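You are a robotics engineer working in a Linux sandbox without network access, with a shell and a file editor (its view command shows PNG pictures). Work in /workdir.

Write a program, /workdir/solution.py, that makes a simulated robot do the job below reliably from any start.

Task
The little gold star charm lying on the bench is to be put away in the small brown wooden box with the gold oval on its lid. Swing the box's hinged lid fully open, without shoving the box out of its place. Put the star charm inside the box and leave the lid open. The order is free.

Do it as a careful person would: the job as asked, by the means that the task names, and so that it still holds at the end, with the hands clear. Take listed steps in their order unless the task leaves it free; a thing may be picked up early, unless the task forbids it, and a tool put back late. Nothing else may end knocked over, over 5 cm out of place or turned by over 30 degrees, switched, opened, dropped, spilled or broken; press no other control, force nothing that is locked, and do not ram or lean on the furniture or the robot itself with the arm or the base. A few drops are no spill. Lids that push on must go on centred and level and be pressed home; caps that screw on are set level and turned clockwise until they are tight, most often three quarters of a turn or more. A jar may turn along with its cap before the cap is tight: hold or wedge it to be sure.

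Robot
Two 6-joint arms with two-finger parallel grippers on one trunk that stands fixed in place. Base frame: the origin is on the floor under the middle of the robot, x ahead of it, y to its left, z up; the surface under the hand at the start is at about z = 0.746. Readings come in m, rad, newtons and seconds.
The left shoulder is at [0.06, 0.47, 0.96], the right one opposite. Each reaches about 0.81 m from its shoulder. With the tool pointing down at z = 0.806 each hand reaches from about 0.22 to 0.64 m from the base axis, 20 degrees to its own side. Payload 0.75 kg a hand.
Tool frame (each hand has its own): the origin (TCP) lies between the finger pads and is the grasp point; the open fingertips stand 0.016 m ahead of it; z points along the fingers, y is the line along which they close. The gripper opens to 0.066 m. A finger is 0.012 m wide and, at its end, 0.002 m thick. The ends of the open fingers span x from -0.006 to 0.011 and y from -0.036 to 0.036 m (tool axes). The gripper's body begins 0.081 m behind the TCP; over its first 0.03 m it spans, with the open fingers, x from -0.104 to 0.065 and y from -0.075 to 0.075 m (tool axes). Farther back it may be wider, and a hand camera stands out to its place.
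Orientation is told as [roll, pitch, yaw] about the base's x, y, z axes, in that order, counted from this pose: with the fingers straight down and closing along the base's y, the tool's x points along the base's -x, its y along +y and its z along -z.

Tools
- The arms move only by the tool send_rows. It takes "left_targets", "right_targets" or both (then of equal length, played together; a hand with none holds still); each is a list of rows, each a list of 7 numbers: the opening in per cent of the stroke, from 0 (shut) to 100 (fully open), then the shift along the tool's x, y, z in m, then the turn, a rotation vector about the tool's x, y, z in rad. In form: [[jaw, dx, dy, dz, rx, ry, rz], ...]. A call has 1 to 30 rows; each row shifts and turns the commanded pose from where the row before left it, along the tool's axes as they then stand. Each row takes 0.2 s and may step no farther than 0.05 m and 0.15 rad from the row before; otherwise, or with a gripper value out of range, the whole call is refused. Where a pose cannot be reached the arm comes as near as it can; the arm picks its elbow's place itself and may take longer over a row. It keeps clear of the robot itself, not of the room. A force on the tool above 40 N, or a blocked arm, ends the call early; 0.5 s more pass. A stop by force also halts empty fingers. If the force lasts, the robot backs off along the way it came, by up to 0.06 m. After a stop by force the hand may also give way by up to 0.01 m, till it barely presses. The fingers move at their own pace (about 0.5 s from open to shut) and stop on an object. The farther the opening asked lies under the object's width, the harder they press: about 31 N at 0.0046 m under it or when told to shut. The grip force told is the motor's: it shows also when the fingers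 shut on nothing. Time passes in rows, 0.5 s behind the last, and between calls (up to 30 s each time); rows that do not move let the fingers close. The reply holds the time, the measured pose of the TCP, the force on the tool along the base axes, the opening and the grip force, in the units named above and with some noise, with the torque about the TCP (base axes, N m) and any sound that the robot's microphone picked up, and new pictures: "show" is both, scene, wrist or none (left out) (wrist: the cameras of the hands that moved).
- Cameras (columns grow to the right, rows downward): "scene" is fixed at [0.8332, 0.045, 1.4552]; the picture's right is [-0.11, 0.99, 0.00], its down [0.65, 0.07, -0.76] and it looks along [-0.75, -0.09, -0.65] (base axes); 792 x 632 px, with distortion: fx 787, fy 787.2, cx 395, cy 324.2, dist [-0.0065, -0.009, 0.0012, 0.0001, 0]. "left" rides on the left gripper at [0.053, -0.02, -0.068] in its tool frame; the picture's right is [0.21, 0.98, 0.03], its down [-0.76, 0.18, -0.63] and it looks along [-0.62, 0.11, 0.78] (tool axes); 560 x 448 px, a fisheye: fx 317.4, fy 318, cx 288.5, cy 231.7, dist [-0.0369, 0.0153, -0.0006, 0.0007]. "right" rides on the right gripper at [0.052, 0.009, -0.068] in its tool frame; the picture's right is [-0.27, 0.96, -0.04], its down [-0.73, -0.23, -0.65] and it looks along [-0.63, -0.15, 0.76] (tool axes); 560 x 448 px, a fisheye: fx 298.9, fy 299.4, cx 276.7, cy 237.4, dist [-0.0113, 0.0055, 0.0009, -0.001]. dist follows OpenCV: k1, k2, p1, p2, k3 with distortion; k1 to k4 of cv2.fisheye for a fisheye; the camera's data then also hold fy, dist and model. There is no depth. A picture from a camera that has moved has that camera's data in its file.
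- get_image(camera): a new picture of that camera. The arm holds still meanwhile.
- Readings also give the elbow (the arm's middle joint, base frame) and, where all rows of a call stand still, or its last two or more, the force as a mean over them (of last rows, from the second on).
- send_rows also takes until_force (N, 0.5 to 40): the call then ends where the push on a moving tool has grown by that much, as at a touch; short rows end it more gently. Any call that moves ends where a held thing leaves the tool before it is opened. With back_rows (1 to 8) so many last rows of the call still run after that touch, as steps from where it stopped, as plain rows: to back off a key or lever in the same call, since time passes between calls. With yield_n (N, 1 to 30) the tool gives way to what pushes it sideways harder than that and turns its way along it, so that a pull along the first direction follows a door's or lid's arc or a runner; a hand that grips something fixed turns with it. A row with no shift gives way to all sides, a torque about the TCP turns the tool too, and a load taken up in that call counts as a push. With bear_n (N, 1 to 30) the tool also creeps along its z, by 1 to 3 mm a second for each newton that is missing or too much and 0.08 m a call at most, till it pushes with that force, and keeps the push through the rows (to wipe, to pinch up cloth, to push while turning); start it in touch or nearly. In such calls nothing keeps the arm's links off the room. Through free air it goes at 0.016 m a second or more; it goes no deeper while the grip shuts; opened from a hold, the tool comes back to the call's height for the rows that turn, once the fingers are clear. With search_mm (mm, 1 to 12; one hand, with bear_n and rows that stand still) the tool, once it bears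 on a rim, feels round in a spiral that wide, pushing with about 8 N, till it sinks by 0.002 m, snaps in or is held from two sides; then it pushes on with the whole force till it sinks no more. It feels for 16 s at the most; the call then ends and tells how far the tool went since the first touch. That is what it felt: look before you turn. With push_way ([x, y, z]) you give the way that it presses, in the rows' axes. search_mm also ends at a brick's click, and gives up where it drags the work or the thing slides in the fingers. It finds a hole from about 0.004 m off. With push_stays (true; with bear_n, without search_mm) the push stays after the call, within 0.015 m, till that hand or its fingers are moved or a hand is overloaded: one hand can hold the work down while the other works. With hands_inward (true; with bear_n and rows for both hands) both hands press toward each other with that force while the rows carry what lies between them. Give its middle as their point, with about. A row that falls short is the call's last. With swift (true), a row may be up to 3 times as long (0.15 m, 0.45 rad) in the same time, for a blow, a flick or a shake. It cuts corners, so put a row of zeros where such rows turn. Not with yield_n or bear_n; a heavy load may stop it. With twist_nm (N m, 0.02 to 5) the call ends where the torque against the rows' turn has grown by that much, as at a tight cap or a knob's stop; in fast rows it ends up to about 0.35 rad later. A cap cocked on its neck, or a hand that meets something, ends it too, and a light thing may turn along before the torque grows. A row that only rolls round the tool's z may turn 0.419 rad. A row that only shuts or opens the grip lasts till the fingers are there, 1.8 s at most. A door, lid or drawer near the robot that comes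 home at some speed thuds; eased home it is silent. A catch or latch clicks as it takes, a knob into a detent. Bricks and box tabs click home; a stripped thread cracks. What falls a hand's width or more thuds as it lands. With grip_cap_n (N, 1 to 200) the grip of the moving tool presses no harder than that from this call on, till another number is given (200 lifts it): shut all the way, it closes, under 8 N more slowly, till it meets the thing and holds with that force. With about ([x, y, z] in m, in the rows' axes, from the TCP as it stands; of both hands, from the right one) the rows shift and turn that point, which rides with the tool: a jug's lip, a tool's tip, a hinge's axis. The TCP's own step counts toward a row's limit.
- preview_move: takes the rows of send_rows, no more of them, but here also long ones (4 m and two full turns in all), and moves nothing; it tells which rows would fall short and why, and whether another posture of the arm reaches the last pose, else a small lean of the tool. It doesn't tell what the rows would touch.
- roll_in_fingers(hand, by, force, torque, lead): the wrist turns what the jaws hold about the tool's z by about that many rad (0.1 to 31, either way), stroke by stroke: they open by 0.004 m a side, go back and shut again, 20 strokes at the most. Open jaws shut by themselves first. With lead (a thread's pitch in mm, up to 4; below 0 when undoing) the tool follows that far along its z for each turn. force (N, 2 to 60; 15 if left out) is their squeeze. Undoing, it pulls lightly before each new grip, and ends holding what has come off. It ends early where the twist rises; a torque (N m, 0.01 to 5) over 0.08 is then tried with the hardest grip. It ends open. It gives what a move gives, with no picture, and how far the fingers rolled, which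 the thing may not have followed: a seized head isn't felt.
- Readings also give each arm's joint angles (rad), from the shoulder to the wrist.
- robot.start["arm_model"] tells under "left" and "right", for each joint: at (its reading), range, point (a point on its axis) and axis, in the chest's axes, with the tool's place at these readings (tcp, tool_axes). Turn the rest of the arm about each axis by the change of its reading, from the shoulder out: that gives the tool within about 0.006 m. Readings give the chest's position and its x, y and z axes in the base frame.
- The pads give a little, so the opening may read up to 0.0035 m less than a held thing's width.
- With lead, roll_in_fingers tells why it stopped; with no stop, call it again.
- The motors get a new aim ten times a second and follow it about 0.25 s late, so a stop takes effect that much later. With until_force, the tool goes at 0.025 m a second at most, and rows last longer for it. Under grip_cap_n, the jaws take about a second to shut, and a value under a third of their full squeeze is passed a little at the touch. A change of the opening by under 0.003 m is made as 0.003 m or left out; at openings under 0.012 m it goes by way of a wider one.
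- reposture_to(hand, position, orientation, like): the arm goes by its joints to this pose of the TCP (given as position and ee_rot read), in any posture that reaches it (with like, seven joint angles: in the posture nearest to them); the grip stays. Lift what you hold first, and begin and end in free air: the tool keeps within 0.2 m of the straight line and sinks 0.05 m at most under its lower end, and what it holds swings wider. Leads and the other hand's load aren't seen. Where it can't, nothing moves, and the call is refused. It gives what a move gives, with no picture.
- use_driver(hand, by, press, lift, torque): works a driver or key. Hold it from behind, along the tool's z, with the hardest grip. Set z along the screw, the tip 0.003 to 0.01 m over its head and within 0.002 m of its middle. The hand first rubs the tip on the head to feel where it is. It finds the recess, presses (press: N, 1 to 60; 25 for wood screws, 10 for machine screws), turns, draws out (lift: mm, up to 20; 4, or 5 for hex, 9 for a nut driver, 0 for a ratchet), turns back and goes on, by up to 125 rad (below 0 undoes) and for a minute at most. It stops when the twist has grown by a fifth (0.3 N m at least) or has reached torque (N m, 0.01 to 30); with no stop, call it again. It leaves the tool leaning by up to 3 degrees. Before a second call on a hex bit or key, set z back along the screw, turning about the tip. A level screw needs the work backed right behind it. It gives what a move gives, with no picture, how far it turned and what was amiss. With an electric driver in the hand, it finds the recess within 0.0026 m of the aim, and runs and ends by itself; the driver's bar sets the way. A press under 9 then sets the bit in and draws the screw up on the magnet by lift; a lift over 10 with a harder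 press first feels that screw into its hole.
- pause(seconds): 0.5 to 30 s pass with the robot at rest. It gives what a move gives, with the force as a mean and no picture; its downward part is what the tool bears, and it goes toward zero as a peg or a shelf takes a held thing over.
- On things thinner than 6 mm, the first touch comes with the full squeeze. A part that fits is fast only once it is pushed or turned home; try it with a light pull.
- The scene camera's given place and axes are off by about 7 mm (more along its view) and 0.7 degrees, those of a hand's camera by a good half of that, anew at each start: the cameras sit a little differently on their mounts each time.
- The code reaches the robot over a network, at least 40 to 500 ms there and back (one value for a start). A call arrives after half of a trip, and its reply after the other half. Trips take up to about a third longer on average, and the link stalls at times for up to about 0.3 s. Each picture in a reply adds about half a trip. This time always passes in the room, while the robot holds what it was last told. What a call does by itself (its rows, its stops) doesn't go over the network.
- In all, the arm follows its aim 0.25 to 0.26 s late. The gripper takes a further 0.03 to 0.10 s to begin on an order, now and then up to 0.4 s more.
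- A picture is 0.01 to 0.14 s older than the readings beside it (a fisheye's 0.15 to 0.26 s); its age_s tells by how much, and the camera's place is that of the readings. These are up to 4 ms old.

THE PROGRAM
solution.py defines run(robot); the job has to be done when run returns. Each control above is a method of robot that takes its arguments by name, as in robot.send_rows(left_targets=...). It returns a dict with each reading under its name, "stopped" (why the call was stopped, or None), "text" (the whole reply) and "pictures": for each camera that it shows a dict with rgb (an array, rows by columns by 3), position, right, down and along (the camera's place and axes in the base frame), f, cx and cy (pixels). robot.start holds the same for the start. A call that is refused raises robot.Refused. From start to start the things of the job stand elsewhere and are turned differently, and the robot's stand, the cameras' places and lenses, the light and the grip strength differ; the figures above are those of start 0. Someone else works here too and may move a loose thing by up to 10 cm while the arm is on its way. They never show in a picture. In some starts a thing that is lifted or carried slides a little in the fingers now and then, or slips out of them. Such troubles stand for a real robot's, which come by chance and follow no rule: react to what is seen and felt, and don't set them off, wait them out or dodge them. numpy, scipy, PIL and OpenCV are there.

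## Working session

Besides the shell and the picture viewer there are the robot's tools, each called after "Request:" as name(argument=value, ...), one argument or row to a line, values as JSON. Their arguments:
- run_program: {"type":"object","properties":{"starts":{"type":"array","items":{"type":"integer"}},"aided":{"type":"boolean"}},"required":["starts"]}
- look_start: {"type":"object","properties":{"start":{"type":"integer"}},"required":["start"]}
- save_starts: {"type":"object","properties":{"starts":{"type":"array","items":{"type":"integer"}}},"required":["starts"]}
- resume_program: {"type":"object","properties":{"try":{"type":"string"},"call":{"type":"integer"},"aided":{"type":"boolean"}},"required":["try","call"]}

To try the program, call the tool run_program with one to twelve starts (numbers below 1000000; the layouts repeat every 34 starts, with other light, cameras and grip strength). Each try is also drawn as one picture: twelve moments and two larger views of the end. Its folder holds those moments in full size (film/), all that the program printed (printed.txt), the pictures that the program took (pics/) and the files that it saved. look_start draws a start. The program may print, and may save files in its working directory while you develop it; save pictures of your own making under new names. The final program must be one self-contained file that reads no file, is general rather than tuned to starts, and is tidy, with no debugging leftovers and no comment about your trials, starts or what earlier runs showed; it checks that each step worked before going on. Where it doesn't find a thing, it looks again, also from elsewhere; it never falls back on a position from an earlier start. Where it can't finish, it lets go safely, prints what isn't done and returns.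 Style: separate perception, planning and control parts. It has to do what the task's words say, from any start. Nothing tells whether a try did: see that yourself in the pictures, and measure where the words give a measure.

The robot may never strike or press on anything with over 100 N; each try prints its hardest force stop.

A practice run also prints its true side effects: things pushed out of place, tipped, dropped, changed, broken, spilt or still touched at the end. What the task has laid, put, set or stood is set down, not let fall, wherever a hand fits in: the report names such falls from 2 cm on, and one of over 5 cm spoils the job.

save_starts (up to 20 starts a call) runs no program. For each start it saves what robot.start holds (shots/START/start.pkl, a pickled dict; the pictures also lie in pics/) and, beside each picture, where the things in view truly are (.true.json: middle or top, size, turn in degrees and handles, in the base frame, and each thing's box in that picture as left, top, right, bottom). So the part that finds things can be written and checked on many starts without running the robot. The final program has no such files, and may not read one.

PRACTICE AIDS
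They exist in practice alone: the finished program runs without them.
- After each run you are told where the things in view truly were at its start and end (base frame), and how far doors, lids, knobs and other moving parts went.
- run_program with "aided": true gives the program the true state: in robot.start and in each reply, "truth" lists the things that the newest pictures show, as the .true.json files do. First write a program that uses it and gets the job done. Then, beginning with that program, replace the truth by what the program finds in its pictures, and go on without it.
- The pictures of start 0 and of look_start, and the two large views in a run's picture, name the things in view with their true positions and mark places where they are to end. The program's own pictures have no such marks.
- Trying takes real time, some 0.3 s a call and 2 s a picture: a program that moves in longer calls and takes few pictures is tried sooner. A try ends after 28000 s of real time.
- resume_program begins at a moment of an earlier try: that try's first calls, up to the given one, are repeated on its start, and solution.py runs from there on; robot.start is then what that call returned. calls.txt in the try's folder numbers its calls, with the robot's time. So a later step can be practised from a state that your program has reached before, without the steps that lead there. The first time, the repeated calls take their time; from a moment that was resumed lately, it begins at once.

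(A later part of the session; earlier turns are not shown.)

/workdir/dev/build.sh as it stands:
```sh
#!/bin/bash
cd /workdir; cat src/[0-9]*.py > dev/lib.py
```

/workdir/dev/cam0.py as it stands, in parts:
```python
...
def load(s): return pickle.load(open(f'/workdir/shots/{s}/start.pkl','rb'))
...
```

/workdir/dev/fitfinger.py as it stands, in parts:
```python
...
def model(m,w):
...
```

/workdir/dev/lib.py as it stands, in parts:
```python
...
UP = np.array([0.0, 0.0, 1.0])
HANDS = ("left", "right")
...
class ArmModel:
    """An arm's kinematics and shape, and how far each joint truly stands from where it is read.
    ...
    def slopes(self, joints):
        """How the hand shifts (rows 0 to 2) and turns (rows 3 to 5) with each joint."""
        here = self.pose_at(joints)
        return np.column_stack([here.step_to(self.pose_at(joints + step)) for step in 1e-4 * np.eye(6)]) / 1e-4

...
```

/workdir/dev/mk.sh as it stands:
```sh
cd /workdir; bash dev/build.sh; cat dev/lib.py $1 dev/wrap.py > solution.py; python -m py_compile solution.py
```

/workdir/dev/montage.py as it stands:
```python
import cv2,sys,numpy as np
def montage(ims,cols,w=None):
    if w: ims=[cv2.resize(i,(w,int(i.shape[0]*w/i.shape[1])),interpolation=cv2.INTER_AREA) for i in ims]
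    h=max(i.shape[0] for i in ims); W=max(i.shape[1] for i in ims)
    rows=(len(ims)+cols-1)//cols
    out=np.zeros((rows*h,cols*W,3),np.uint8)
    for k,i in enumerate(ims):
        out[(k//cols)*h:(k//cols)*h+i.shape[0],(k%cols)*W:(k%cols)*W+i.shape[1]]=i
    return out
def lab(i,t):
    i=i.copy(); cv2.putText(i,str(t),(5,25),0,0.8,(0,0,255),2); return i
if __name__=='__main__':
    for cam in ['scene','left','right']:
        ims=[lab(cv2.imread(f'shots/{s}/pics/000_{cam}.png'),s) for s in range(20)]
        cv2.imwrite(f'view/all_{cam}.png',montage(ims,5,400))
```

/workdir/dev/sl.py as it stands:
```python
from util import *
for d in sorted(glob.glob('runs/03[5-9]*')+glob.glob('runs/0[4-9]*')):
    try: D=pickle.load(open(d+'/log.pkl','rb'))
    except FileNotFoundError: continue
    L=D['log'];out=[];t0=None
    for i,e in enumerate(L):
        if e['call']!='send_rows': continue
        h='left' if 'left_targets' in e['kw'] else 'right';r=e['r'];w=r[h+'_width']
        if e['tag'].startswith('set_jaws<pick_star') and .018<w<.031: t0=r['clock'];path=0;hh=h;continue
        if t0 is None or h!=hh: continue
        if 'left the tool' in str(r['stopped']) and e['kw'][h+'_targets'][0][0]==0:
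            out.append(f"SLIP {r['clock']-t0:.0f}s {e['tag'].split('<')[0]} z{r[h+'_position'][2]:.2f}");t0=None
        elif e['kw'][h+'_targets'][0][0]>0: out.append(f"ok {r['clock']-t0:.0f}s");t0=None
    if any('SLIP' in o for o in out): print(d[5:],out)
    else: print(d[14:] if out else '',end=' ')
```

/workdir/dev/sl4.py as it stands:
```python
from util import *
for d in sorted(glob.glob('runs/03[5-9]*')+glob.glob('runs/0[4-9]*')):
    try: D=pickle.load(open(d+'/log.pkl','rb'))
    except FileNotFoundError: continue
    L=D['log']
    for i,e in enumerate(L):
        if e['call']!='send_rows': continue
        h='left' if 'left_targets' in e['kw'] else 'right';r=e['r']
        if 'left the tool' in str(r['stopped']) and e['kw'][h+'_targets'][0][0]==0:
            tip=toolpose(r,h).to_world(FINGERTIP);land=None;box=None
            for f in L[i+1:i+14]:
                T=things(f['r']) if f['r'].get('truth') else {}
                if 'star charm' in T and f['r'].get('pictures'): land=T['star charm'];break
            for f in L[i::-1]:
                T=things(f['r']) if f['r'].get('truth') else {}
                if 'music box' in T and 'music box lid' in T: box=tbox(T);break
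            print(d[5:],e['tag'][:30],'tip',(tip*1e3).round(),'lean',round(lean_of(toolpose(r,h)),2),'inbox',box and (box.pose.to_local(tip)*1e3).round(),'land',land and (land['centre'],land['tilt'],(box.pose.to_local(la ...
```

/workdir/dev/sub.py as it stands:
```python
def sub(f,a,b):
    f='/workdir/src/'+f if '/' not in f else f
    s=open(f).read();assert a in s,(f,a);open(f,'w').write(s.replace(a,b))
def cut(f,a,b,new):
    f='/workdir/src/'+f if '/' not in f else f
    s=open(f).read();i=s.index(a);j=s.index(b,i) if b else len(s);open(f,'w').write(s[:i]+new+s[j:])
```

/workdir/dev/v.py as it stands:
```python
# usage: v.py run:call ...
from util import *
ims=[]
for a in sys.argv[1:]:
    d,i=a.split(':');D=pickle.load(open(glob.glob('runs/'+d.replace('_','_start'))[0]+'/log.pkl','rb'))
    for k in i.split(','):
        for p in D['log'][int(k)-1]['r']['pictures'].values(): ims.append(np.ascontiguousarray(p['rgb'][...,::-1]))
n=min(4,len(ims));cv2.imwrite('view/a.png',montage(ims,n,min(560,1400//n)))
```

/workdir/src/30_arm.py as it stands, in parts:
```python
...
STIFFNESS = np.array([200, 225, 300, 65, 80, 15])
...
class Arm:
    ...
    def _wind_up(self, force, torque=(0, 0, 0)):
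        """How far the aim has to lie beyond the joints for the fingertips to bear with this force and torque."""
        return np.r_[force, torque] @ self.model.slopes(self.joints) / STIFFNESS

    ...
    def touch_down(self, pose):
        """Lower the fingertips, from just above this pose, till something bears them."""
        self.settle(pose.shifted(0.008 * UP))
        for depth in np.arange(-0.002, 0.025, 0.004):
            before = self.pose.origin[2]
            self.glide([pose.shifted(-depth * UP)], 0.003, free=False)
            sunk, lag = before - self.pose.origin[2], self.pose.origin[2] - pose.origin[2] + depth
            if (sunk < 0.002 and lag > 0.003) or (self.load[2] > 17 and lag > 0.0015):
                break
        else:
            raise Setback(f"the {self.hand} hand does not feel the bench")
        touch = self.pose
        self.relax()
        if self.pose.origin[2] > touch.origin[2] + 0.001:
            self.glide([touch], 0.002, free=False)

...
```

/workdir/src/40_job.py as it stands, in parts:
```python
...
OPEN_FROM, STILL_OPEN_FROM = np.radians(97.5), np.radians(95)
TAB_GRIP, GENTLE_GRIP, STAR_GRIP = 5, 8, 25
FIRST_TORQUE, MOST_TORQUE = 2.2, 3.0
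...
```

```bash
cd /workdir; python dev/sl.py | grep 058; python dev/sl4.py | grep 058; for s in 14 159 37; do echo == $s; grep -n -e '!! Setback' -e 'plan_grip' -e plan_relay -e 'k pick' -e 'locate_star ' runs/058_start$s/out.txt | cut -c1-170 | head -14; done; grep -B6 'not where' runs/058_start142/out.txt | cut -c1-220
```

```text
10 058_start14 ['SLIP 5s glide z0.87']
142 150 155 058_start159 ['SLIP 8s glide z0.87', 'SLIP 33s glide z0.87']
058_start37 ['SLIP 14s glide z0.79', 'ok 27s', 'ok 34s']
058_start7 ['SLIP 14s glide z0.79', 'ok 32s']
058_start14 glide<carry<travel tip [304. -81. 853.] lean 0.46 inbox [-141.   25.  110.] land ([-0.1, -0.269, -0.004], 0, array([-564.,  163., -747.]), 445)
058_start159 glide<carry<travel tip [415.   2. 856.] lean 0.6 inbox [ -56. -139.  107.] land ([0.391, 0.029, 0.752], 0, array([ -28., -116.,    3.]), 36)
058_start159 glide<carry<travel tip [312.  77. 857.] lean 0.36 inbox [ 22. -39. 108.] land ([0.246, 0.067, 0.78], 0, array([15., 28., 31.]), 67)
058_start37 glide<carry<travel tip [ 337. -153.  779.] lean 0.04 inbox [-303.  -42.   25.] land ([0.334, -0.17, 0.757], 0, array([-321.,  -40.,    3.]), 18)
058_start7 glide<carry<travel tip [387. -81. 770.] lean 0.11 inbox [267. -99.  23.] land ([0.356, -0.131, 0.75], 0, array([ 300., -147.,    3.]), 59)
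== 14
137:   k locate_star 137 [317.3 -93.3 751.6] 1.28 
138:   k plan_grip 137 Grip(hand='left', corner=2, lean=np.float64(-0.44999999999999996), opening=0.044) cpu2
155:   k pick_star 153 w 24.3 cpu3
157:   !! Setback 154 the left hand was stopped: stopped in row 12 (left hand): the held thing left the tool; the commanded pose is now the measured one
183:   !! Setback 199 the star is nowhere to be seen
208:   !! Setback 243 the star is nowhere to be seen
233:   !! Setback 287 the star is nowhere to be seen
258:   !! Setback 331 the star is nowhere to be seen
== 159
110:   k locate_star 112 [429.3 -97.3 747.5] 1.30 
111:   k plan_grip 112 Grip(hand='right', corner=2, lean=np.float64(-0.15000000000000002), opening=0.044) cpu4
121:   !! Setback 121 the star is not in sight
123:   k locate_star 128 [472.  -34.7 747.5] 1.10 cpu3
124:   k plan_grip 128 Grip(hand='left', corner=9, lean=np.float64(-0.6), opening=0.044) cpu3
140:   k pick_star 143 w 24.4 cpu4
142:   !! Setback 144 the left hand was stopped: stopped in row 16 (left hand): the held thing left the tool; the commanded pose is now the measured one
147:   k locate_star 150 [406.   32.  747.7] 1.26 
148:   k plan_grip 150 Grip(hand='left', corner=4, lean=np.float64(0.15000000000000002), opening=0.034) cpu3
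165:   k pick_star 167 w 24.2 cpu4
167:   !! Setback 172 the left hand was stopped: stopped in row 8 (left hand): the held thing left the tool; the commanded pose is now the measured one
172:   k locate_star 176 None 
== 37
107:   k locate_star 111 [ 337.3 -272.   757.6] 1.22 
108:   k plan_grip 111 Grip(hand='right', corner=4, lean=np.float64(0.15000000000000002), opening=0.044) cpu2
126:   k pick_star 128 w 24.1 cpu2
127:   k plan_relay 128 Star(middle=array([ 0.3, -0. ,  0.8]), yaw=np.float64(5.235987755982989), score=0.0) cpu5
129:   !! Setback 129 the right hand was stopped: stopped in row 18 (right hand): the held thing left the tool; the commanded pose is now the measured one
134:   k locate_star 136 [ 328.7 -174.   757.3] 1.26 cpu2
135:   k plan_grip 136 Grip(hand='left', corner=0, lean=np.float64(-0.6), opening=0.044) cpu2
146:   !! Setback 147 there is no room for this grip on the star
147:   k plan_grip 147 Grip(hand='right', corner=7, lean=np.float64(-0.3), opening=0.044) cpu2
164:   k pick_star 164 w 24.1 cpu3
165:   k plan_relay 164 Star(middle=array([ 0.3, -0. ,  0.8]), yaw=np.float64(0.0), score=0.0) cpu3
178:   k plan_grip 176 Grip(hand='left', corner=9, lean=np.float64(-0.15000000000000002), opening=0.044) cpu2
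195:   k pick_star 193 w 24.1 cpu2
211:   k locate_star 209 None 
131 r limber<home_in<pick_star at [ 423.1 -152.8  862.1] miss [-2.6  2.2 -0.3] w 43.9 F [ -9. -10.   1.]  lid 99.0 box [0.314, 0.185, 0.778] 47.0 t0 star [0.424, -0.153, 0.75] t0
132 r limber<home_in<pick_star at [ 419.5 -157.3  851.1] miss [-1.7  2.1  1.6] w 43.9 F [2. 4. 6.]  lid 99.0 box [0.314, 0.185, 0.778] 47.0 t0 star [0.424, -0.153, 0.75] t0
133 r limber<home_in<pick_star at [ 418.2 -159.6  850.3] miss [-0.   1.8  2. ] w 43.9 F [14. 10. -4.]  lid 99.0 box [0.314, 0.185, 0.778] 47.0 t0 star [0.424, -0.153, 0.75] t0
   k refind_star 134 [ 435.  -155.   755.1] d [5.  8.3] 2 1.35 
135 r glide<settle<<lambda> at [ 433.2 -153.4  782. ] miss [ 1.4  0.7 -0. ] w 43.9 F [-11. -10.   4.]  lid 99.0 box [0.314, 0.185, 0.778] 47.0 t0 star [0.399, -0.199, 0.75] t0
   k refind_star 136 [ 411.7 -201.   755.1] d [-23.3 -46. ] 0 1.37 
   !! Setback 136 the work is not where it was
```

```bash
cd /workdir; sed -i 's/STAR_GRIP = 5, 8, 25/STAR_GRIP = 5, 8, 6/' src/40_job.py; bash dev/mk.sh
```

```text
(no output)
```

Request:
run_program(
  starts=[14,7,159,37,41,116],
  aided=true,
)

```text
start 14: the program ran to its end; ended at 480 s after 285 calls; force stops 2, the hardest at 40 N; side effects: none; picture: runs/059_start14/film.png
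truly, at the start (base frame, m): music box lid middle [0.422, 0.0, 0.811], turned to -0.0 degrees (shut 0.0, open 100.0); star charm middle [0.314, -0.091, 0.746], turned -92.0 degrees; music box middle [0.422, 0.0, 0.774], turned 134.0 degrees; music box crank middle [0.455, 0.055, 0.773], turned to 0.5 degrees (shut 0.0, open 360.0); brush washer key middle [0.561, -0.152, 0.771], slid to -0.0 (shut 0.0, open 0.002); nail drill bit middle [0.45, 0.205, 0.754], turned to 0.0 degrees (shut 0.0, open 360.0); nail drill switch middle [0.448, 0.296, 0.773], slid to 0.0 (shut 0.0, open 0.008); nail drill middle [0.448, 0.293, 0.756], turned -89.0 degrees; brush washer mat middle [0.616, -0.193, 0.776], turned to -0.0 degrees (shut 0.0, open 360.0); brush washer middle [0.604, -0.184, 0.781], turned -126.0 degrees; water jug middle [0.575, -0.339, 0.806], turned -109.0 degrees; bangle middle [0.526, 0.068, 0.751], turned -126.0 degrees; ring middle [0.545, 0.125, 0.75], turned -126.0 degrees; make-up brush middle [0.585, -0.06, 0.753], turned 1.0 degrees; ring dish middle [0.536, 0.081, 0.749], turned -126.0 degrees; make-up brush middle [0.598, -0.1, 0.753], turned -10.0 degrees
truly, at the end (base frame, m): music box lid middle [0.386, -0.038, 0.849], turned to 100.0 degrees (shut 0.0, open 100.0); star charm middle [0.391, 0.012, 0.774], turned 151.0 degrees; music box middle [0.425, -0.001, 0.774], turned 134.0 degrees; bag sealer arm middle [0.448, -0.586, 0.809], turned to -0.0 degrees (shut 0.0, open 18.0); packing board middle [0.37, -0.586, 0.793], turned -88.0 degrees; gel brush middle [0.583, 0.438, 0.823], turned -89.0 degrees; gel brush middle [0.583, 0.412, 0.823], turned -89.0 degrees; nail drill switch middle [0.448, 0.296, 0.773], slid to 0.0 (shut 0.0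, open 0.008); loose nail tip middle [0.496, 0.403, 0.745], turned 36.0 degrees; emery board middle [0.493, 0.503, 0.745], turned -86.0 degrees; nail drill middle [0.448, 0.293, 0.756], turned -89.0 degrees; water jug middle [0.575, -0.339, 0.806], turned -109.0 degrees; gel brush pot middle [0.583, 0.425, 0.786], turned -89.0 degrees; loose nail tip middle [0.532, 0.394, 0.745], turned -69.0 degrees; emery board middle [0.527, 0.519, 0.745], turned -96.0 degrees; bag sealer middle [0.448, -0.604, 0.769], turned -89.0 degrees
truly, parts that move: music box lid turns from 0 (shut) to 100 (open) degrees: -0 at the start, -0 to 100 on the way, 100 at the end; music box crank turns from 0 (shut) to 360 (open) degrees: 0.5 at the start, 0.5 to 5.1 on the way, 5.1 at the end; brush washer key slides from 0 (shut) to 2 (open) mm: -0 at the start, -0 to -0 on the way, -0 at the end; nail drill bit turns from 0 (shut) to 360 (open) degrees: 0 at the start, 0 to 0 on the way, 0 at the end; nail drill switch slides from 0 (shut) to 8 (open) mm: 0 at the start, 0 to 0 on the way, 0 at the end; brush washer mat turns from 0 (shut) to 360 (open) degrees: -0 at the start, -0 to -0 on the way, -0 at the end; bag sealer arm turns from 0 (shut) to 18 (open) degrees: -0 at the start, -0 to -0 on the way, -0 at the end; ultrasonic cleaner key slides from 0 (shut) to 2 (open) mm: -0 at the start, -0 to -0 on the way, -0 at the end
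Setback: the star is not in sight.
Setback: the fingers have missed the star.
The lid is open and the star lies in the box.

start 7: the program ran to its end; ended at 235 s after 124 calls; force stops 0; side effects: none; picture: runs/059_start7/film.png
truly, at the start (base frame, m): music box lid middle [0.373, 0.198, 0.824], turned to 13.1 degrees (shut 0.0, open 100.0); star charm middle [0.419, -0.145, 0.75], turned -118.0 degrees; music box middle [0.373, 0.197, 0.778], turned 24.0 degrees; brush washer key middle [0.471, -0.099, 0.775], slid to -0.0 (shut 0.0, open 0.002); music box crank middle [0.414, 0.147, 0.777], turned to 0.5 degrees (shut 0.0, open 360.0); nail drill switch middle [0.383, 0.367, 0.776], slid to 0.0 (shut 0.0, open 0.008); nail drill bit middle [0.421, 0.283, 0.758], turned to 0.0 degrees (shut 0.0, open 360.0); make-up brush middle [0.472, 0.029, 0.757], turned 13.0 degrees; nail polish cap middle [0.494, 0.383, 0.802], turned -68.0 degrees; nail drill middle [0.385, 0.363, 0.759], turned -66.0 degrees; brush washer mat middle [0.538, -0.092, 0.78], turned to -0.0 degrees (shut 0.0, open 360.0); brush washer middle [0.525, -0.093, 0.785], turned -85.0 degrees; felt cleaning pad middle [0.512, 0.287, 0.76]; nail polish cap middle [0.525, 0.413, 0.802], turned -82.0 degrees; make-up brush middle [0.502, 0.09, 0.757], turned 4.0 degrees; make-up brush middle [0.529, 0.007, 0.757], turned 5.0 degrees
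truly, at the end (base frame, m): music box lid middle [0.35, 0.25, 0.852], turned to 99.1 degrees (shut 0.0, open 100.0); star charm middle [0.334, 0.2, 0.778], turned -16.0 degrees; music box middle [0.371, 0.201, 0.778], turned 24.0 degrees; bag sealer arm middle [0.427, -0.497, 0.813], turned to -0.0 degrees (shut 0.0, open 18.0); gel brush middle [0.491, 0.508, 0.826], turned -85.0 degrees; gel brush middle [0.488, 0.534, 0.826], turned -85.0 degrees; nail drill switch middle [0.383, 0.367, 0.776], slid to 0.0 (shut 0.0, open 0.008); nail polish cap middle [0.494, 0.383, 0.802], turned -68.0 degrees; nail polish cap middle [0.522, 0.449, 0.802], turned -109.0 degrees; nail polish cap middle [0.525, 0.413, 0.802], turned -82.0 degrees; packing board middle [0.349, -0.502, 0.759], turned -84.0 degrees; nail drill middle [0.385, 0.363, 0.759], turned -66.0 degrees; gel brush pot middle [0.49, 0.521, 0.789], turned -85.0 degrees; bag sealer middle [0.428, -0.515, 0.772], turned -85.0 degrees; loose nail tip middle [0.405, 0.493, 0.749], turned 40.0 degrees; loose nail tip middle [0.441, 0.486, 0.749], turned -65.0 degrees
truly, parts that move: music box lid turns from 0 (shut) to 100 (open) degrees: 13.1 at the start, 13.1 to 99.1 on the way, 99.1 at the end; brush washer key slides from 0 (shut) to 2 (open) mm: -0 at the start, -0 to -0 on the way, -0 at the end; music box crank turns from 0 (shut) to 360 (open) degrees: 0.5 at the start, 0.5 to 0.7 on the way, 0.7 at the end; nail drill switch slides from 0 (shut) to 8 (open) mm: 0 at the start, 0 to 0 on the way, 0 at the end; nail drill bit turns from 0 (shut) to 360 (open) degrees: 0 at the start, 0 to 0 on the way, 0 at the end; brush washer mat turns from 0 (shut) to 360 (open) degrees: -0 at the start, -0 to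 -0 on the way, -0 at the end; bag sealer arm turns from 0 (shut) to 18 (open) degrees: -0 at the start, -0 to -0 on the way, -0 at the end; music box swan turns from 0 (shut) to 360 (open) degrees: 0 at the start, 0 to 0 on the way, 0 at the end
Setback: the star is not in sight.
The lid is open and the star lies in the box.

start 159: the program ran to its end; ended at 361 s after 172 calls; force stops 0; side effects: none; picture: runs/059_start159/film.png
truly, at the start (base frame, m): music box lid middle [0.274, 0.056, 0.817], turned to -0.0 degrees (shut 0.0, open 100.0); star charm middle [0.412, -0.101, 0.752], turned 4.0 degrees; music box middle [0.274, 0.056, 0.78], turned -178.0 degrees; music box crank middle [0.255, 0.117, 0.779], turned to 0.5 degrees (shut 0.0, open 360.0); brush washer key middle [0.457, -0.165, 0.777], slid to -0.0 (shut 0.0, open 0.002); brush washer mat middle [0.517, -0.135, 0.783], turned to -0.0 degrees (shut 0.0, open 360.0); brush washer middle [0.505, -0.141, 0.788], turned -63.0 degrees; make-up brush middle [0.481, 0.022, 0.759], turned 8.0 degrees; water jug middle [0.527, -0.29, 0.812], turned -107.0 degrees; make-up brush middle [0.532, -0.011, 0.759], turned 3.0 degrees; nail drill bit middle [0.448, 0.192, 0.76], turned to 0.0 degrees (shut 0.0, open 360.0); make-up brush middle [0.545, -0.052, 0.759], turned -11.0 degrees; nail drill switch middle [0.458, 0.284, 0.779], slid to 0.0 (shut 0.0, open 0.008); bangle middle [0.536, 0.116, 0.758], turned -87.0 degrees; nail drill middle [0.458, 0.28, 0.762], turned -96.0 degrees; ring middle [0.517, 0.177, 0.756], turned -87.0 degrees
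truly, at the end (base frame, m): music box lid middle [0.275, 0.003, 0.855], turned to 97.8 degrees (shut 0.0, open 100.0); star charm middle [0.251, 0.035, 0.78], turned -167.0 degrees; music box middle [0.272, 0.055, 0.78], turned -177.0 degrees; bag sealer arm middle [0.405, -0.539, 0.816], turned to -0.0 degrees (shut 0.0, open 18.0); nail polish cap middle [0.549, 0.4, 0.804], turned -112.0 degrees; packing board middle [0.327, -0.54, 0.761], turned -87.0 degrees; nail polish cap middle [0.55, 0.364, 0.804], turned -85.0 degrees; bag sealer middle [0.406, -0.557, 0.775], turned -88.0 degrees; nail drill switch middle [0.458, 0.284, 0.779], slid to 0.0 (shut 0.0, open 0.008); water jug middle [0.527, -0.29, 0.812], turned -107.0 degrees; nail drill middle [0.458, 0.28, 0.762], turned -96.0 degrees; nail polish bottle middle [0.549, 0.4, 0.773], turned -112.0 degrees; nail polish cap middle [0.557, 0.295, 0.804], turned -20.0 degrees; nail polish bottle middle [0.55, 0.364, 0.773], turned -85.0 degrees; tin of wax middle [0.586, -0.439, 0.766], turned -87.0 degrees; tin of wax middle [0.582, -0.364, 0.766], turned -87.0 degrees
truly, parts that move: music box lid turns from 0 (shut) to 100 (open) degrees: -0 at the start, -0 to 97.8 on the way, 97.8 at the end; music box crank turns from 0 (shut) to 360 (open) degrees: 0.5 at the start, 0.5 to 2.6 on the way, 2.6 at the end; brush washer key slides from 0 (shut) to 2 (open) mm: -0 at the start, -0 to -0 on the way, -0 at the end; brush washer mat turns from 0 (shut) to 360 (open) degrees: -0 at the start, -0 to -0 on the way, -0 at the end; nail drill bit turns from 0 (shut) to 360 (open) degrees: 0 at the start, 0 to 0 on the way, 0 at the end; nail drill switch slides from 0 (shut) to 8 (open) mm: 0 at the start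, 0 to 0 on the way, 0 at the end; bag sealer arm turns from 0 (shut) to 18 (open) degrees: -0 at the start, -0 to -0 on the way, -0 at the end; tweezers' sprung leg turns from 0 (shut) to 6 (open) degrees: -0 at the start, -0 to -0 on the way, -0 at the end
Setback: the left hand was stopped: stopped in row 28 (left hand): the held thing left the tool; the commanded pose is now the measured one.
The lid is open and the star lies in the box.

start 37: the program ran to its end; ended at 380 s after 179 calls; force stops 0; side effects: none; picture: runs/059_start37/film.png
truly, at the start (base frame, m): music box lid middle [0.303, 0.152, 0.822], turned to -0.0 degrees (shut 0.0, open 100.0); star charm middle [0.348, -0.269, 0.757], turned 166.0 degrees; music box middle [0.303, 0.152, 0.785], turned 179.0 degrees; music box crank middle [0.287, 0.214, 0.784], turned to 0.5 degrees (shut 0.0, open 360.0); nail drill switch middle [0.454, 0.29, 0.784], slid to 0.0 (shut 0.0, open 0.008); nail drill middle [0.456, 0.287, 0.767], turned -52.0 degrees; nail polish cap middle [0.554, 0.239, 0.809], turned -56.0 degrees; nail drill bit middle [0.511, 0.218, 0.765], turned to 0.0 degrees (shut 0.0, open 360.0); nail polish bottle middle [0.554, 0.239, 0.778], turned -56.0 degrees; gel brush middle [0.58, 0.372, 0.834], turned -94.0 degrees; loose nail tip middle [0.495, 0.383, 0.757], turned 44.0 degrees; nail polish cap middle [0.6, 0.309, 0.809], turned -118.0 degrees; gel brush middle [0.581, 0.399, 0.834], turned -94.0 degrees; loose nail tip middle [0.527, 0.36, 0.757], turned -74.0 degrees; felt cleaning pad middle [0.564, 0.151, 0.767]; ring middle [0.523, 0.089, 0.761], turned -85.0 degrees
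truly, at the end (base frame, m): music box lid middle [0.303, 0.098, 0.86], turned to 99.8 degrees (shut 0.0, open 100.0); star charm middle [0.255, 0.13, 0.793], turned -92.0 degrees; music box middle [0.304, 0.152, 0.785], turned 178.0 degrees; water jug middle [0.501, -0.374, 0.817], turned -114.0 degrees; bag sealer arm middle [0.351, -0.608, 0.821], turned to -0.0 degrees (shut 0.0, open 18.0); gel brush middle [0.581, 0.399, 0.834], turned -94.0 degrees; gel brush middle [0.58, 0.372, 0.834], turned -94.0 degrees; nail drill switch middle [0.454, 0.29, 0.784], slid to 0.0 (shut 0.0, open 0.008); emery board middle [0.498, 0.472, 0.756], turned -91.0 degrees; tin of wax middle [0.547, -0.454, 0.771], turned -94.0 degrees; loose nail tip middle [0.495, 0.383, 0.757], turned 44.0 degrees; nail drill middle [0.456, 0.287, 0.767], turned -52.0 degrees; tin of wax middle [0.542, -0.529, 0.771], turned -94.0 degrees; gel brush pot middle [0.58, 0.386, 0.797], turned -94.0 degrees; emery board middle [0.533, 0.485, 0.756], turned 79.0 degrees; packing board middle [0.273, -0.6, 0.766], turned -94.0 degrees
truly, parts that move: music box lid turns from 0 (shut) to 100 (open) degrees: -0 at the start, -0 to 99.8 on the way, 99.8 at the end; music box crank turns from 0 (shut) to 360 (open) degrees: 0.5 at the start, 0.5 to 2.6 on the way, 2.6 at the end; nail drill switch slides from 0 (shut) to 8 (open) mm: 0 at the start, 0 to 0 on the way, 0 at the end; nail drill bit turns from 0 (shut) to 360 (open) degrees: 0 at the start, 0 to 0 on the way, 0 at the end; bag sealer arm turns from 0 (shut) to 18 (open) degrees: -0 at the start, -0 to -0 on the way, -0 at the end; brush washer key slides from 0 (shut) to 2 (open) mm: -0 at the start, -0 to -0 on the way, -0 at the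 end; music box swan turns from 0 (shut) to 360 (open) degrees: 0.1 at the start, -0.1 to 0.1 on the way, -0.1 at the end; brush washer mat turns from 0 (shut) to 360 (open) degrees: -0 at the start, -0 to -0 on the way, -0 at the end
Setback: the left hand was stopped: stopped in row 3 (left hand): the held thing left the tool; the commanded pose is now the measured one.
The lid is open and the star lies in the box.

start 41: the program ran to its end; ended at 259 s after 134 calls; force stops 0; side effects: none; picture: runs/059_start41/film.png
truly, at the start (base frame, m): music box lid middle [0.373, 0.198, 0.824], turned to 13.1 degrees (shut 0.0, open 100.0); star charm middle [0.418, -0.145, 0.75], turned -118.0 degrees; music box middle [0.373, 0.197, 0.778], turned 24.0 degrees; brush washer key middle [0.471, -0.099, 0.775], slid to -0.0 (shut 0.0, open 0.002); music box crank middle [0.414, 0.147, 0.777], turned to 0.5 degrees (shut 0.0, open 360.0); make-up brush middle [0.472, 0.029, 0.757], turned 13.0 degrees; nail drill switch middle [0.383, 0.367, 0.776], slid to 0.0 (shut 0.0, open 0.008); nail drill bit middle [0.421, 0.283, 0.758], turned to 0.0 degrees (shut 0.0, open 360.0); brush washer mat middle [0.538, -0.092, 0.78], turned to -0.0 degrees (shut 0.0, open 360.0); brush washer middle [0.525, -0.094, 0.785], turned -85.0 degrees; nail drill middle [0.385, 0.363, 0.759], turned -66.0 degrees; nail polish cap middle [0.494, 0.383, 0.802], turned -68.0 degrees; make-up brush middle [0.529, 0.007, 0.757], turned 5.0 degrees; make-up brush middle [0.502, 0.09, 0.757], turned 4.0 degrees; water jug middle [0.536, -0.242, 0.809], turned -105.0 degrees; felt cleaning pad middle [0.512, 0.287, 0.76]
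truly, at the end (base frame, m): music box lid middle [0.35, 0.249, 0.853], turned to 98.3 degrees (shut 0.0, open 100.0); star charm middle [0.334, 0.195, 0.778], turned -4.0 degrees; music box middle [0.371, 0.201, 0.778], turned 24.0 degrees; bag sealer arm middle [0.427, -0.497, 0.813], turned to -0.0 degrees (shut 0.0, open 18.0); gel brush middle [0.491, 0.508, 0.826], turned -85.0 degrees; gel brush middle [0.488, 0.534, 0.826], turned -85.0 degrees; nail polish cap middle [0.494, 0.383, 0.802], turned -68.0 degrees; nail polish cap middle [0.522, 0.449, 0.802], turned -109.0 degrees; nail polish cap middle [0.525, 0.413, 0.802], turned -82.0 degrees; packing board middle [0.349, -0.502, 0.759], turned -84.0 degrees; nail drill middle [0.385, 0.363, 0.759], turned -66.0 degrees; gel brush pot middle [0.49, 0.521, 0.789], turned -85.0 degrees; bag sealer middle [0.428, -0.515, 0.772], turned -85.0 degrees; loose nail tip middle [0.405, 0.493, 0.749], turned 40.0 degrees; loose nail tip middle [0.441, 0.486, 0.749], turned -65.0 degrees; nail polish bottle middle [0.494, 0.383, 0.77], turned -68.0 degrees
truly, parts that move: music box lid turns from 0 (shut) to 100 (open) degrees: 13.1 at the start, 13 to 98.3 on the way, 98.3 at the end; brush washer key slides from 0 (shut) to 2 (open) mm: -0 at the start, -0 to -0 on the way, -0 at the end; music box crank turns from 0 (shut) to 360 (open) degrees: 0.5 at the start, 0.5 to 0.7 on the way, 0.7 at the end; nail drill switch slides from 0 (shut) to 8 (open) mm: 0 at the start, 0 to 0 on the way, 0 at the end; nail drill bit turns from 0 (shut) to 360 (open) degrees: 0 at the start, 0 to 0 on the way, 0 at the end; brush washer mat turns from 0 (shut) to 360 (open) degrees: -0 at the start, -0 to -0 on the way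, -0 at the end; bag sealer arm turns from 0 (shut) to 18 (open) degrees: -0 at the start, -0 to -0 on the way, -0 at the end; ultrasonic cleaner key slides from 0 (shut) to 2 (open) mm: -0 at the start, -0 to -0 on the way, -0 at the end
Setback: the right hand was stopped: stopped in row 23 (right hand): the held thing left the tool; the commanded pose is now the measured one.
The lid is open and the star lies in the box.

start 116: the program ran to its end; ended at 481 s after 238 calls; force stops 2, the hardest at 40 N; side effects: none; picture: runs/059_start116/film.png
truly, at the start (base frame, m): music box lid middle [0.422, 0.0, 0.811], turned to -0.0 degrees (shut 0.0, open 100.0); star charm middle [0.314, -0.091, 0.746], turned -92.0 degrees; music box middle [0.422, 0.0, 0.774], turned 134.0 degrees; music box crank middle [0.455, 0.055, 0.773], turned to 0.5 degrees (shut 0.0, open 360.0); nail drill bit middle [0.45, 0.205, 0.754], turned to 0.0 degrees (shut 0.0, open 360.0); nail drill switch middle [0.448, 0.296, 0.773], slid to 0.0 (shut 0.0, open 0.008); nail drill middle [0.448, 0.293, 0.756], turned -89.0 degrees; brush washer key middle [0.561, -0.152, 0.771], slid to -0.0 (shut 0.0, open 0.002); bangle middle [0.526, 0.068, 0.751], turned -126.0 degrees; ring middle [0.545, 0.125, 0.75], turned -126.0 degrees; ring dish middle [0.536, 0.081, 0.749], turned -126.0 degrees; nail polish cap middle [0.576, 0.284, 0.798], turned -69.0 degrees; ring middle [0.576, 0.103, 0.75], turned -126.0 degrees; felt cleaning pad middle [0.589, 0.19, 0.756]; brush washer mat middle [0.616, -0.193, 0.776], turned to -0.0 degrees (shut 0.0, open 360.0); water jug middle [0.575, -0.339, 0.806], turned -109.0 degrees
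truly, at the end (base frame, m): music box lid middle [0.386, -0.037, 0.849], turned to 100.0 degrees (shut 0.0, open 100.0); star charm middle [0.395, 0.019, 0.774], turned 94.0 degrees; music box middle [0.424, 0.001, 0.774], turned 135.0 degrees; bag sealer arm middle [0.448, -0.586, 0.809], turned to -0.0 degrees (shut 0.0, open 18.0); packing board middle [0.37, -0.586, 0.793], turned -88.0 degrees; gel brush middle [0.583, 0.438, 0.823], turned -89.0 degrees; gel brush middle [0.583, 0.412, 0.823], turned -89.0 degrees; nail drill switch middle [0.448, 0.296, 0.773], slid to 0.0 (shut 0.0, open 0.008); emery board middle [0.493, 0.503, 0.745], turned -86.0 degrees; loose nail tip middle [0.496, 0.403, 0.745], turned 36.0 degrees; nail drill middle [0.448, 0.293, 0.756], turned -89.0 degrees; water jug middle [0.575, -0.339, 0.806], turned -109.0 degrees; gel brush pot middle [0.583, 0.425, 0.786], turned -89.0 degrees; bag sealer middle [0.448, -0.604, 0.769], turned -89.0 degrees; emery board middle [0.527, 0.519, 0.745], turned -96.0 degrees; loose nail tip middle [0.532, 0.394, 0.745], turned -69.0 degrees
truly, parts that move: music box lid turns from 0 (shut) to 100 (open) degrees: -0 at the start, -0 to 100 on the way, 100 at the end; music box crank turns from 0 (shut) to 360 (open) degrees: 0.5 at the start, 0.5 to 1.5 on the way, 1.5 at the end; nail drill bit turns from 0 (shut) to 360 (open) degrees: 0 at the start, 0 to 0 on the way, 0 at the end; nail drill switch slides from 0 (shut) to 8 (open) mm: 0 at the start, 0 to 0 on the way, 0 at the end; brush washer key slides from 0 (shut) to 2 (open) mm: -0 at the start, -0 to -0 on the way, -0 at the end; brush washer mat turns from 0 (shut) to 360 (open) degrees: -0 at the start, -0 to -0 on the way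, -0 at the end; bag sealer arm turns from 0 (shut) to 18 (open) degrees: -0 at the start, -0 to -0 on the way, -0 at the end; ultrasonic cleaner key slides from 0 (shut) to 2 (open) mm: -0 at the start, -0 to -0 on the way, -0 at the end
Setback: there is no room for this grip on the star.
The lid is open and the star lies in the box.
```

```bash
cd /workdir; sed -i "s#sorted(glob.glob('runs/03\[5-9\]\*')+glob.glob('runs/0\[4-9\]\*'))#sorted(glob.glob('runs/'+sys.argv[1]+'*'))#" dev/sl.py dev/sl4.py; python dev/sl.py 059; echo; python dev/sl4.py 059; for s in 14 7 116; do echo == $s; grep -B4 -e '!! Setback' runs/059_start$s/out.txt | grep -v 'every row' | sed 's/lid [0-9.]* box [^s]*//' | cut -c1-190 ; grep -e plan_grip -e 'k pick' runs/059_start$s/out.txt | cut -c1-120; done; python dev/v.py 059_37:179 2>/dev/null; grep -n star_in_box runs/059_start37/out.txt
```

```text
116 14 059_start159 ['ok 42s', 'SLIP 18s glide z0.86']
059_start37 ['ok 47s', 'SLIP 15s limber z0.89']
059_start41 ['SLIP 16s glide z0.79', 'ok 26s']
7 
059_start159 glide<carry<travel tip [250.  71. 845.] lean 0.42 inbox [17. 21. 96.] land ([0.251, 0.035, 0.78], 0, array([-19.,  22.,  31.]), 36)
059_start37 limber<home_in<deliver_star tip [279. 157. 875.] lean 0.33 inbox [  4.  25. 121.] land ([0.255, 0.13, 0.793], 90, array([-24.,  48.,  39.]), 36)
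059_start41 glide<carry<travel tip [350. -28. 770.] lean 0.1 inbox [ 200. -113.   23.] land ([0.36, -0.038, 0.75], 0, array([ 214., -108.,    3.]), 14)
== 14
174 l glide<touch_down<stand_astride_star at [312.4 -93.7 770.6] miss [-0.1 -1.6  5.8] w 44.0 F [-9. 30.  5.]  star [0.314, -0.091, 0.746] t0
176 l _ease_to<relax<touch_down at [311.6 -94.  770.4]  w 44.0 F [  7. -26.  -4.]  star [0.314, -0.091, 0.746] t0
   k refind_star 177 None 
   !! Setback 177 the star is not in sight
--
201 l _ease_to<relax<touch_down at [319.4 -91.6 755.9]  w 44.0 F [  8. -24.  -4.]  star [0.314, -0.091, 0.746] t0
   k refind_star 202 [316.7 -94.7 757.2] d [0.3 0.3] 0 1.24 
203 l set_jaws<pick_star<g at [319.7 -92.4 757.5]  w 0.0 F [  5. -19.  -4.]  star [0.32, -0.093, 0.746] t0
204 l set_jaws<pick_star<g at [319.7 -92.3 757.5]  w 43.7 F [ 2. -7.  0.]  star [0.32, -0.093, 0.746] t0
   !! Setback 204 the fingers have missed the star
   k plan_grip 141 Grip(hand='left', corner=2, lean=np.float64(-0.44999999999999996), opening=0.044) cpu2
   k plan_grip 181 Grip(hand='left', corner=2, lean=np.float64(-0.44999999999999996), opening=0.044) cpu2
   k plan_grip 205 Grip(hand='right', corner=0, lean=np.float64(0.6), opening=0.044) cpu2
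   k pick_star 232 w 24.5 cpu3
   k plan_grip 246 Grip(hand='left', corner=4, lean=np.float64(0.15000000000000002), opening=0.044) cpu2
   k pick_star 266 w 24.8 cpu2
== 7
83 l limber<home_in<pick_star at [331.6  41.1 832.9] miss [ 0.6 -1.5 -1. ] w 43.9 F [ 14. -20.  -4.]  star [0.313, 0.036, 0.75] t0
   k refind_star 84 [318.3  37.3 747.3] d [-1.7  2.3] -1 1.27 
85 l glide<settle<<lambda> at [320.   41.8 775.2] miss [0.3 1.4 0.9] w 43.9 F [ 4. -4.  6.]  star [0.325, -0.04, 0.75] t0
   k refind_star 86 None 
   !! Setback 86 the star is not in sight
   k plan_grip 39 Grip(hand='right', corner=1, lean=np.float64(-0.15000000000000002), opening=0.044) cpu4
   k pick_star 61 w 24.7 cpu4
   k plan_grip 76 Grip(hand='left', corner=5, lean=np.float64(-0.15000000000000002), opening=0.044) cpu4
   k plan_grip 92 Grip(hand='left', corner=1, lean=np.float64(-0.15000000000000002), opening=0.044) cpu3
   k pick_star 108 w 24.8 cpu4
== 116
143 l limber<home_in<pick_star at [287.6 -92.4 817.8] miss [1.1 0.4 1. ] w 44.5 F [  8. -35.  -4.]  star [0.314, -0.091, 0.746] t0
   k refind_star 144 [319.7 -95.7 744.5] d [0.3 1.7] 2 1.38 
145 l glide<settle<<lambda> at [311.5 -94.6 772.4] miss [ 1.3 -0.9  2.2] w 44.5 F [-9. 26.  4.]  star [0.278, -0.143, 0.746] t0
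   k refind_star 146 [ 276.4 -160.4  744.5] d [-43.3 -64.7] 2 1.28 
   !! Setback 146 there is no room for this grip on the star
   k plan_grip 137 Grip(hand='left', corner=2, lean=np.float64(-0.44999999999999996), opening=0.044) cpu2
   k plan_grip 147 Grip(hand='right', corner=7, lean=np.float64(-0.3), opening=0.044) 
   k pick_star 173 w 25.0 cpu2
   k plan_grip 191 Grip(hand='left', corner=6, lean=np.float64(-0.44999999999999996), opening=0.044) cpu2
   k pick_star 220 w 24.6 cpu2
176:   k star_in_box 178 True 
```

```bash
cd /workdir; awk '/plan_grip 141/,/plan_grip 205/' runs/059_start14/out.txt | grep -v -e 'every row' -e limber | sed 's/star \[.*//; s/<stand_astride_star//; s/ w 4[34].[0-9]//' | cut -c1-170 | head -48; python dev/v.py 059_14:150,177,202
```

```text
   k plan_grip 141 Grip(hand='left', corner=2, lean=np.float64(-0.44999999999999996), opening=0.044) cpu2
142 r travel<travel<park at [ 366.6 -439.4 1042. ] miss [-3.3  0.6  2.1] w 36.0 F [14.  2.  3.]  lid 100.0 box [0.425, -0.001, 0.774] 133.0 t0 
143 l travel<travel<home_in at [284.1 -89.3 824. ] miss [ 3.   2.  -6.7] F [-6. 29.  2.]  lid 100.0 box [0.425, -0.001, 0.774] 133.0 t0 
   k refind_star 148 [324.3 -95.  751.1] d [ 7.6 -1.7] 0 1.39 
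149 l glide<settle<<lambda> at [316.6 -93.9 775.5] miss [ 1.7 -0.9 -1.3] F [-10.  30.   5.]  lid 100.0 box [0.425, -0.001, 0.774] 133.0 t0 
   k refind_star 150 [324.6 -94.7 751.1] d [0.3 0.3] 0 1.42 
151 l glide<settle<touch_down at [327.7 -95.1 758.4] miss [-0.5 -2.4  0.6] F [-9. 25.  6.]  lid 100.0 box [0.425, -0.001, 0.774] 133.0 t0 
152 l glide<settle<touch_down at [327.3 -92.4 752.3] miss [-0.8  0.3 -5.5] F [ 11. -38.  -7.]  lid 100.0 box [0.425, -0.001, 0.774] 133.0 t0 
   !! 153 stopped in row 3 (left hand): the force on the tool passed i [] None
154 l glide<settle<touch_down at [326.6 -92.3 757.6] miss [-1.5  0.4 -0.3] F [  5. -18.  -9.]  lid 100.0 box [0.425, -0.001, 0.774] 133.0 t0 
155 l glide<settle<touch_down at [324.1 -92.7 756.6] miss [-4.1  0.1 -1.2] F [-1.  4.  1.]  lid 100.0 box [0.425, -0.001, 0.774] 133.0 t0 
156 l glide<touch_down at [328.7 -95.5 759.4] miss [ 0.5 -2.8  7.4] F [-3.  9.  5.]  lid 100.0 box [0.425, -0.001, 0.774] 133.0 t0 
158 l _ease_to<relax<touch_down at [327.5 -94.9 759.1]  F [  6. -22.  -5.]  lid 100.0 box [0.425, -0.001, 0.774] 133.0 t0 
   k refind_star 159 [313.8 -95.8 760.3] d [-10.8  -1.1] 0 1.18 
160 l glide<pick_star at [326.2 -95.9 773.5] miss [-1.3 -1.   2.4] F [ 1. -2. -9.]  lid 100.0 box [0.425, -0.001, 0.774] 133.0 t0 
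161 l glide<settle<touch_down at [316.8 -94.9 771.1] miss [-1.2 -2.6  3.9] F [ 10. -34.  -7.]  lid 100.0 box [0.425, -0.001, 0.774] 133.0 t0 
162 l glide<settle<touch_down at [316.6 -94.4 770.2] miss [-1.3 -2.2  3.1] F [  9. -31.  -5.]  lid 100.0 box [0.425, -0.001, 0.774] 133.0 t0 
163 l glide<settle<touch_down at [316.6 -92.  767.7] miss [-1.3  0.3  0.6] F [  9. -36.  -7.]  lid 100.0 box [0.425, -0.001, 0.774] 133.0 t0 
164 l glide<touch_down at [316.5 -91.8 764.6] miss [-1.4  0.5  3.5] F [0. 0. 4.]  lid 100.0 box [0.425, -0.001, 0.774] 133.0 t0 
165 l glide<touch_down at [316.9 -93.6 763. ] miss [-1.  -1.3  5.9] F [-9. 29.  6.]  lid 100.0 box [0.425, -0.001, 0.774] 133.0 t0 
167 l _ease_to<relax<touch_down at [316.  -94.1 762.7]  F [  6. -18.  -4.]  lid 100.0 box [0.425, -0.001, 0.774] 133.0 t0 
   k refind_star 168 [307.5 -95.4 764. ] d [-6.3  0.4] 0 0.92 
169 l glide<pick_star at [314.7 -93.7 774.8] miss [-1.3  0.5  0.1] F [-1.  4. -9.]  lid 100.0 box [0.425, -0.001, 0.774] 133.0 t0 
170 l glide<settle<touch_down at [311.2 -93.4 774.6] miss [-1.2 -1.3  3.8] F [  8. -32.  -6.]  lid 100.0 box [0.425, -0.001, 0.774] 133.0 t0 
171 l glide<settle<touch_down at [310.9 -91.9 770.1] miss [-1.5  0.2 -0.6] F [  3. -14.   2.]  lid 100.0 box [0.425, -0.001, 0.774] 133.0 t0 
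172 l glide<settle<touch_down at [312.  -92.7 773.7] miss [-0.5 -0.6  2.9] F [-9. 31.  2.]  lid 100.0 box [0.425, -0.001, 0.774] 133.0 t0 
173 l glide<settle<touch_down at [311.2 -91.6 769.9] miss [-1.2  0.5 -0.8] F [  4. -14.   3.]  lid 100.0 box [0.425, -0.001, 0.774] 133.0 t0 
174 l glide<touch_down at [312.4 -93.7 770.6] miss [-0.1 -1.6  5.8] F [-9. 30.  5.]  lid 100.0 box [0.425, -0.001, 0.774] 133.0 t0 
176 l _ease_to<relax<touch_down at [311.6 -94.  770.4]  F [  7. -26.  -4.]  lid 100.0 box [0.425, -0.001, 0.774] 133.0 t0 
   k refind_star 177 None 
   !! Setback 177 the star is not in sight
178 l glide<recover at [289.  -91.2 814.8] miss [-1.2  2.5 -0.7] F [  7. -22.  -7.]  lid 100.0 box [0.425, -0.001, 0.774] 133.0 t0 
   k locate_star 181 [316.7 -94.  751.1] 1.29 
   k plan_grip 181 Grip(hand='left', corner=2, lean=np.float64(-0.44999999999999996), opening=0.044) cpu2
182 l travel<travel<home_in at [279.3 -88.6 829.7] miss [-1.9  2.  -1.1] F [  8. -34.  -4.]  lid 100.0 box [0.425, -0.001, 0.774] 133.0 t0 
   k refind_star 187 [323.7 -95.  751.1] d [ 7. -1.] 2 1.36 
188 l glide<settle<<lambda> at [314.5 -92.7 779.1] miss [0.3 0.2 2.2] F [-9. 31.  3.]  lid 100.0 box [0.425, -0.001, 0.774] 133.0 t0 
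   k refind_star 189 [324.7 -94.7 751.1] d [1.  0.3] 0 1.41 
190 l glide<settle<touch_down at [327.1 -92.  755.5] miss [-1.2  0.7 -2.4] F [-10.  30.   6.]  lid 100.0 box [0.425, -0.001, 0.774] 133.0 t0 
191 l glide<settle<touch_down at [328.4 -92.6 757.2] miss [ 0.1  0.1 -0.7] F [-9. 28.  3.]  lid 100.0 box [0.425, -0.001, 0.774] 133.0 t0 
192 l glide<touch_down at [329.1 -95.7 756.4] miss [ 0.8 -3.   4.4] F [0. 1. 5.]  lid 100.0 box [0.425, -0.001, 0.774] 133.0 t0 
194 l _ease_to<relax<touch_down at [328.9 -95.5 756.7]  F [-5. 14. -0.]  lid 100.0 box [0.425, -0.001, 0.774] 133.0 t0 
   k refind_star 195 [316.4 -95.  758. ] d [-8.3 -0.3] 0 1.24 
196 l glide<pick_star at [328.6 -96.8 769.3] miss [-0.3 -1.3  0.5] F [-2.  6. -7.]  lid 100.0 box [0.425, -0.001, 0.774] 133.0 t0 
197 l glide<settle<touch_down at [320.1 -90.2 764.5] miss [ 0.5  0.9 -0.2] F [ 11. -37.  -8.]  lid 100.0 box [0.425, -0.001, 0.774] 133.0 t0 
198 l glide<touch_down at [319.6 -91.9 760.8] miss [ 0.  -0.8  2. ] F [-6. 19.  5.]  lid 100.0 box [0.425, -0.001, 0.774] 133.0 t0 
199 l glide<touch_down at [320.1 -93.2 759.9] miss [ 0.6 -2.2  5.1] F [-0.  5.  4.]  lid 100.0 box [0.425, -0.001, 0.774] 133.0 t0 
201 l _ease_to<relax<touch_down at [319.4 -91.6 755.9]  F [  8. -24.  -4.]  lid 100.0 box [0.425, -0.001, 0.774] 133.0 t0 
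```

```bash
cd /workdir; cat > dev/ed.py <<'E'
from sub import *
f='30_arm.py'
sub(f,'''        for depth in np.arange(-0.002, 0.025, 0.004):''','''        give = max(0.003, self.model.slopes(self.joints)[2] @ self._wind_up(4 * UP))  # more than friction explains
        for depth in np.arange(-0.002, 0.022 + give, 0.004):''')
sub(f,'(sunk < 0.002 and lag > 0.003)','(sunk < 0.002 and lag > give)')
E
(cd dev; python ed.py); bash dev/mk.sh; cat > dev/td.py <<'E'
from util import *
for d in sorted(sum([glob.glob('runs/'+a+'*') for a in sys.argv[1:]],[])):
    D=pickle.load(open(d+'/log.pkl','rb'));L=D['log'];M={h:ArmModel(D['start'],h,np.array([.05,0,-.068])) for h in HANDS};out=[]
    for i,e in enumerate(L):
        if e['tag'].startswith('glide<touch_down') and 'q' in e:
            out.append(f"{e['pose'][0][2]*1e3:.1f}/{e['r'][e['h']+'_force'][2]:.0f}");J=M[e['h']].slopes(e['q'])[2];g=4e3*(J**2/STIFFNESS).sum()
        elif out: print(d[5:],i,f'give {g:.1f}',*out);out=[]
E
python dev/td.py 059
```

```text
059_start116 160 give 3.0 745.1/11 745.1/19
059_start116 169 give 3.0 746.5/5 745.2/13 745.1/21
059_start116 187 give 3.8 747.6/8 745.3/11 745.2/22
059_start116 203 give 10.0 747.9/-6 745.4/12
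059_start116 205 give 10.0 745.1/12
059_start116 216 give 9.9 748.7/5 745.3/6 745.3/8
059_start14 156 give 8.5 759.4/5
059_start14 165 give 8.3 764.6/4 763.0/6
059_start14 174 give 8.2 770.6/5
059_start14 192 give 8.5 756.4/5
059_start14 199 give 8.3 760.8/5 759.9/4
059_start14 220 give 4.7 759.7/7 754.7/6 751.6/6 750.5/11
059_start14 228 give 4.7 752.2/7 750.6/11 750.3/17
059_start14 242 give 4.1 752.5/6 750.4/11 750.2/15
059_start14 262 give 7.9 751.8/5 749.4/8 749.4/13
059_start159 129 give 5.7 744.7/5 741.6/6 741.6/11
059_start159 144 give 3.9 746.0/5 742.0/9 741.9/14
059_start159 162 give 7.8 747.4/-6 743.1/10 743.2/14
059_start37 124 give 2.6 758.4/5 755.5/6 755.4/16
059_start37 132 give 2.6 758.1/6 755.6/9 755.3/21
059_start37 148 give 6.1 759.6/8 757.5/8 756.2/12
059_start37 167 give 5.7 757.8/5 757.6/12
059_start37 170 give 5.7 757.7/4
059_start41 55 give 4.8 754.5/4 753.3/12 753.2/16
059_start41 81 give 7.9 757.7/10 757.9/15
059_start41 84 give 7.9 757.9/8
059_start41 92 give 7.7 760.1/5 757.6/7 757.5/12
059_start41 95 give 7.8 760.1/-8
059_start41 104 give 7.6 761.6/5 757.6/6 757.7/11
059_start41 114 give 7.7 758.8/6 757.6/6 757.6/10
059_start7 57 give 4.9 747.7/6 746.9/14
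059_start7 72 give 6.7 745.6/10 745.7/10
059_start7 104 give 7.1 744.9/6 743.8/7 743.8/12
```

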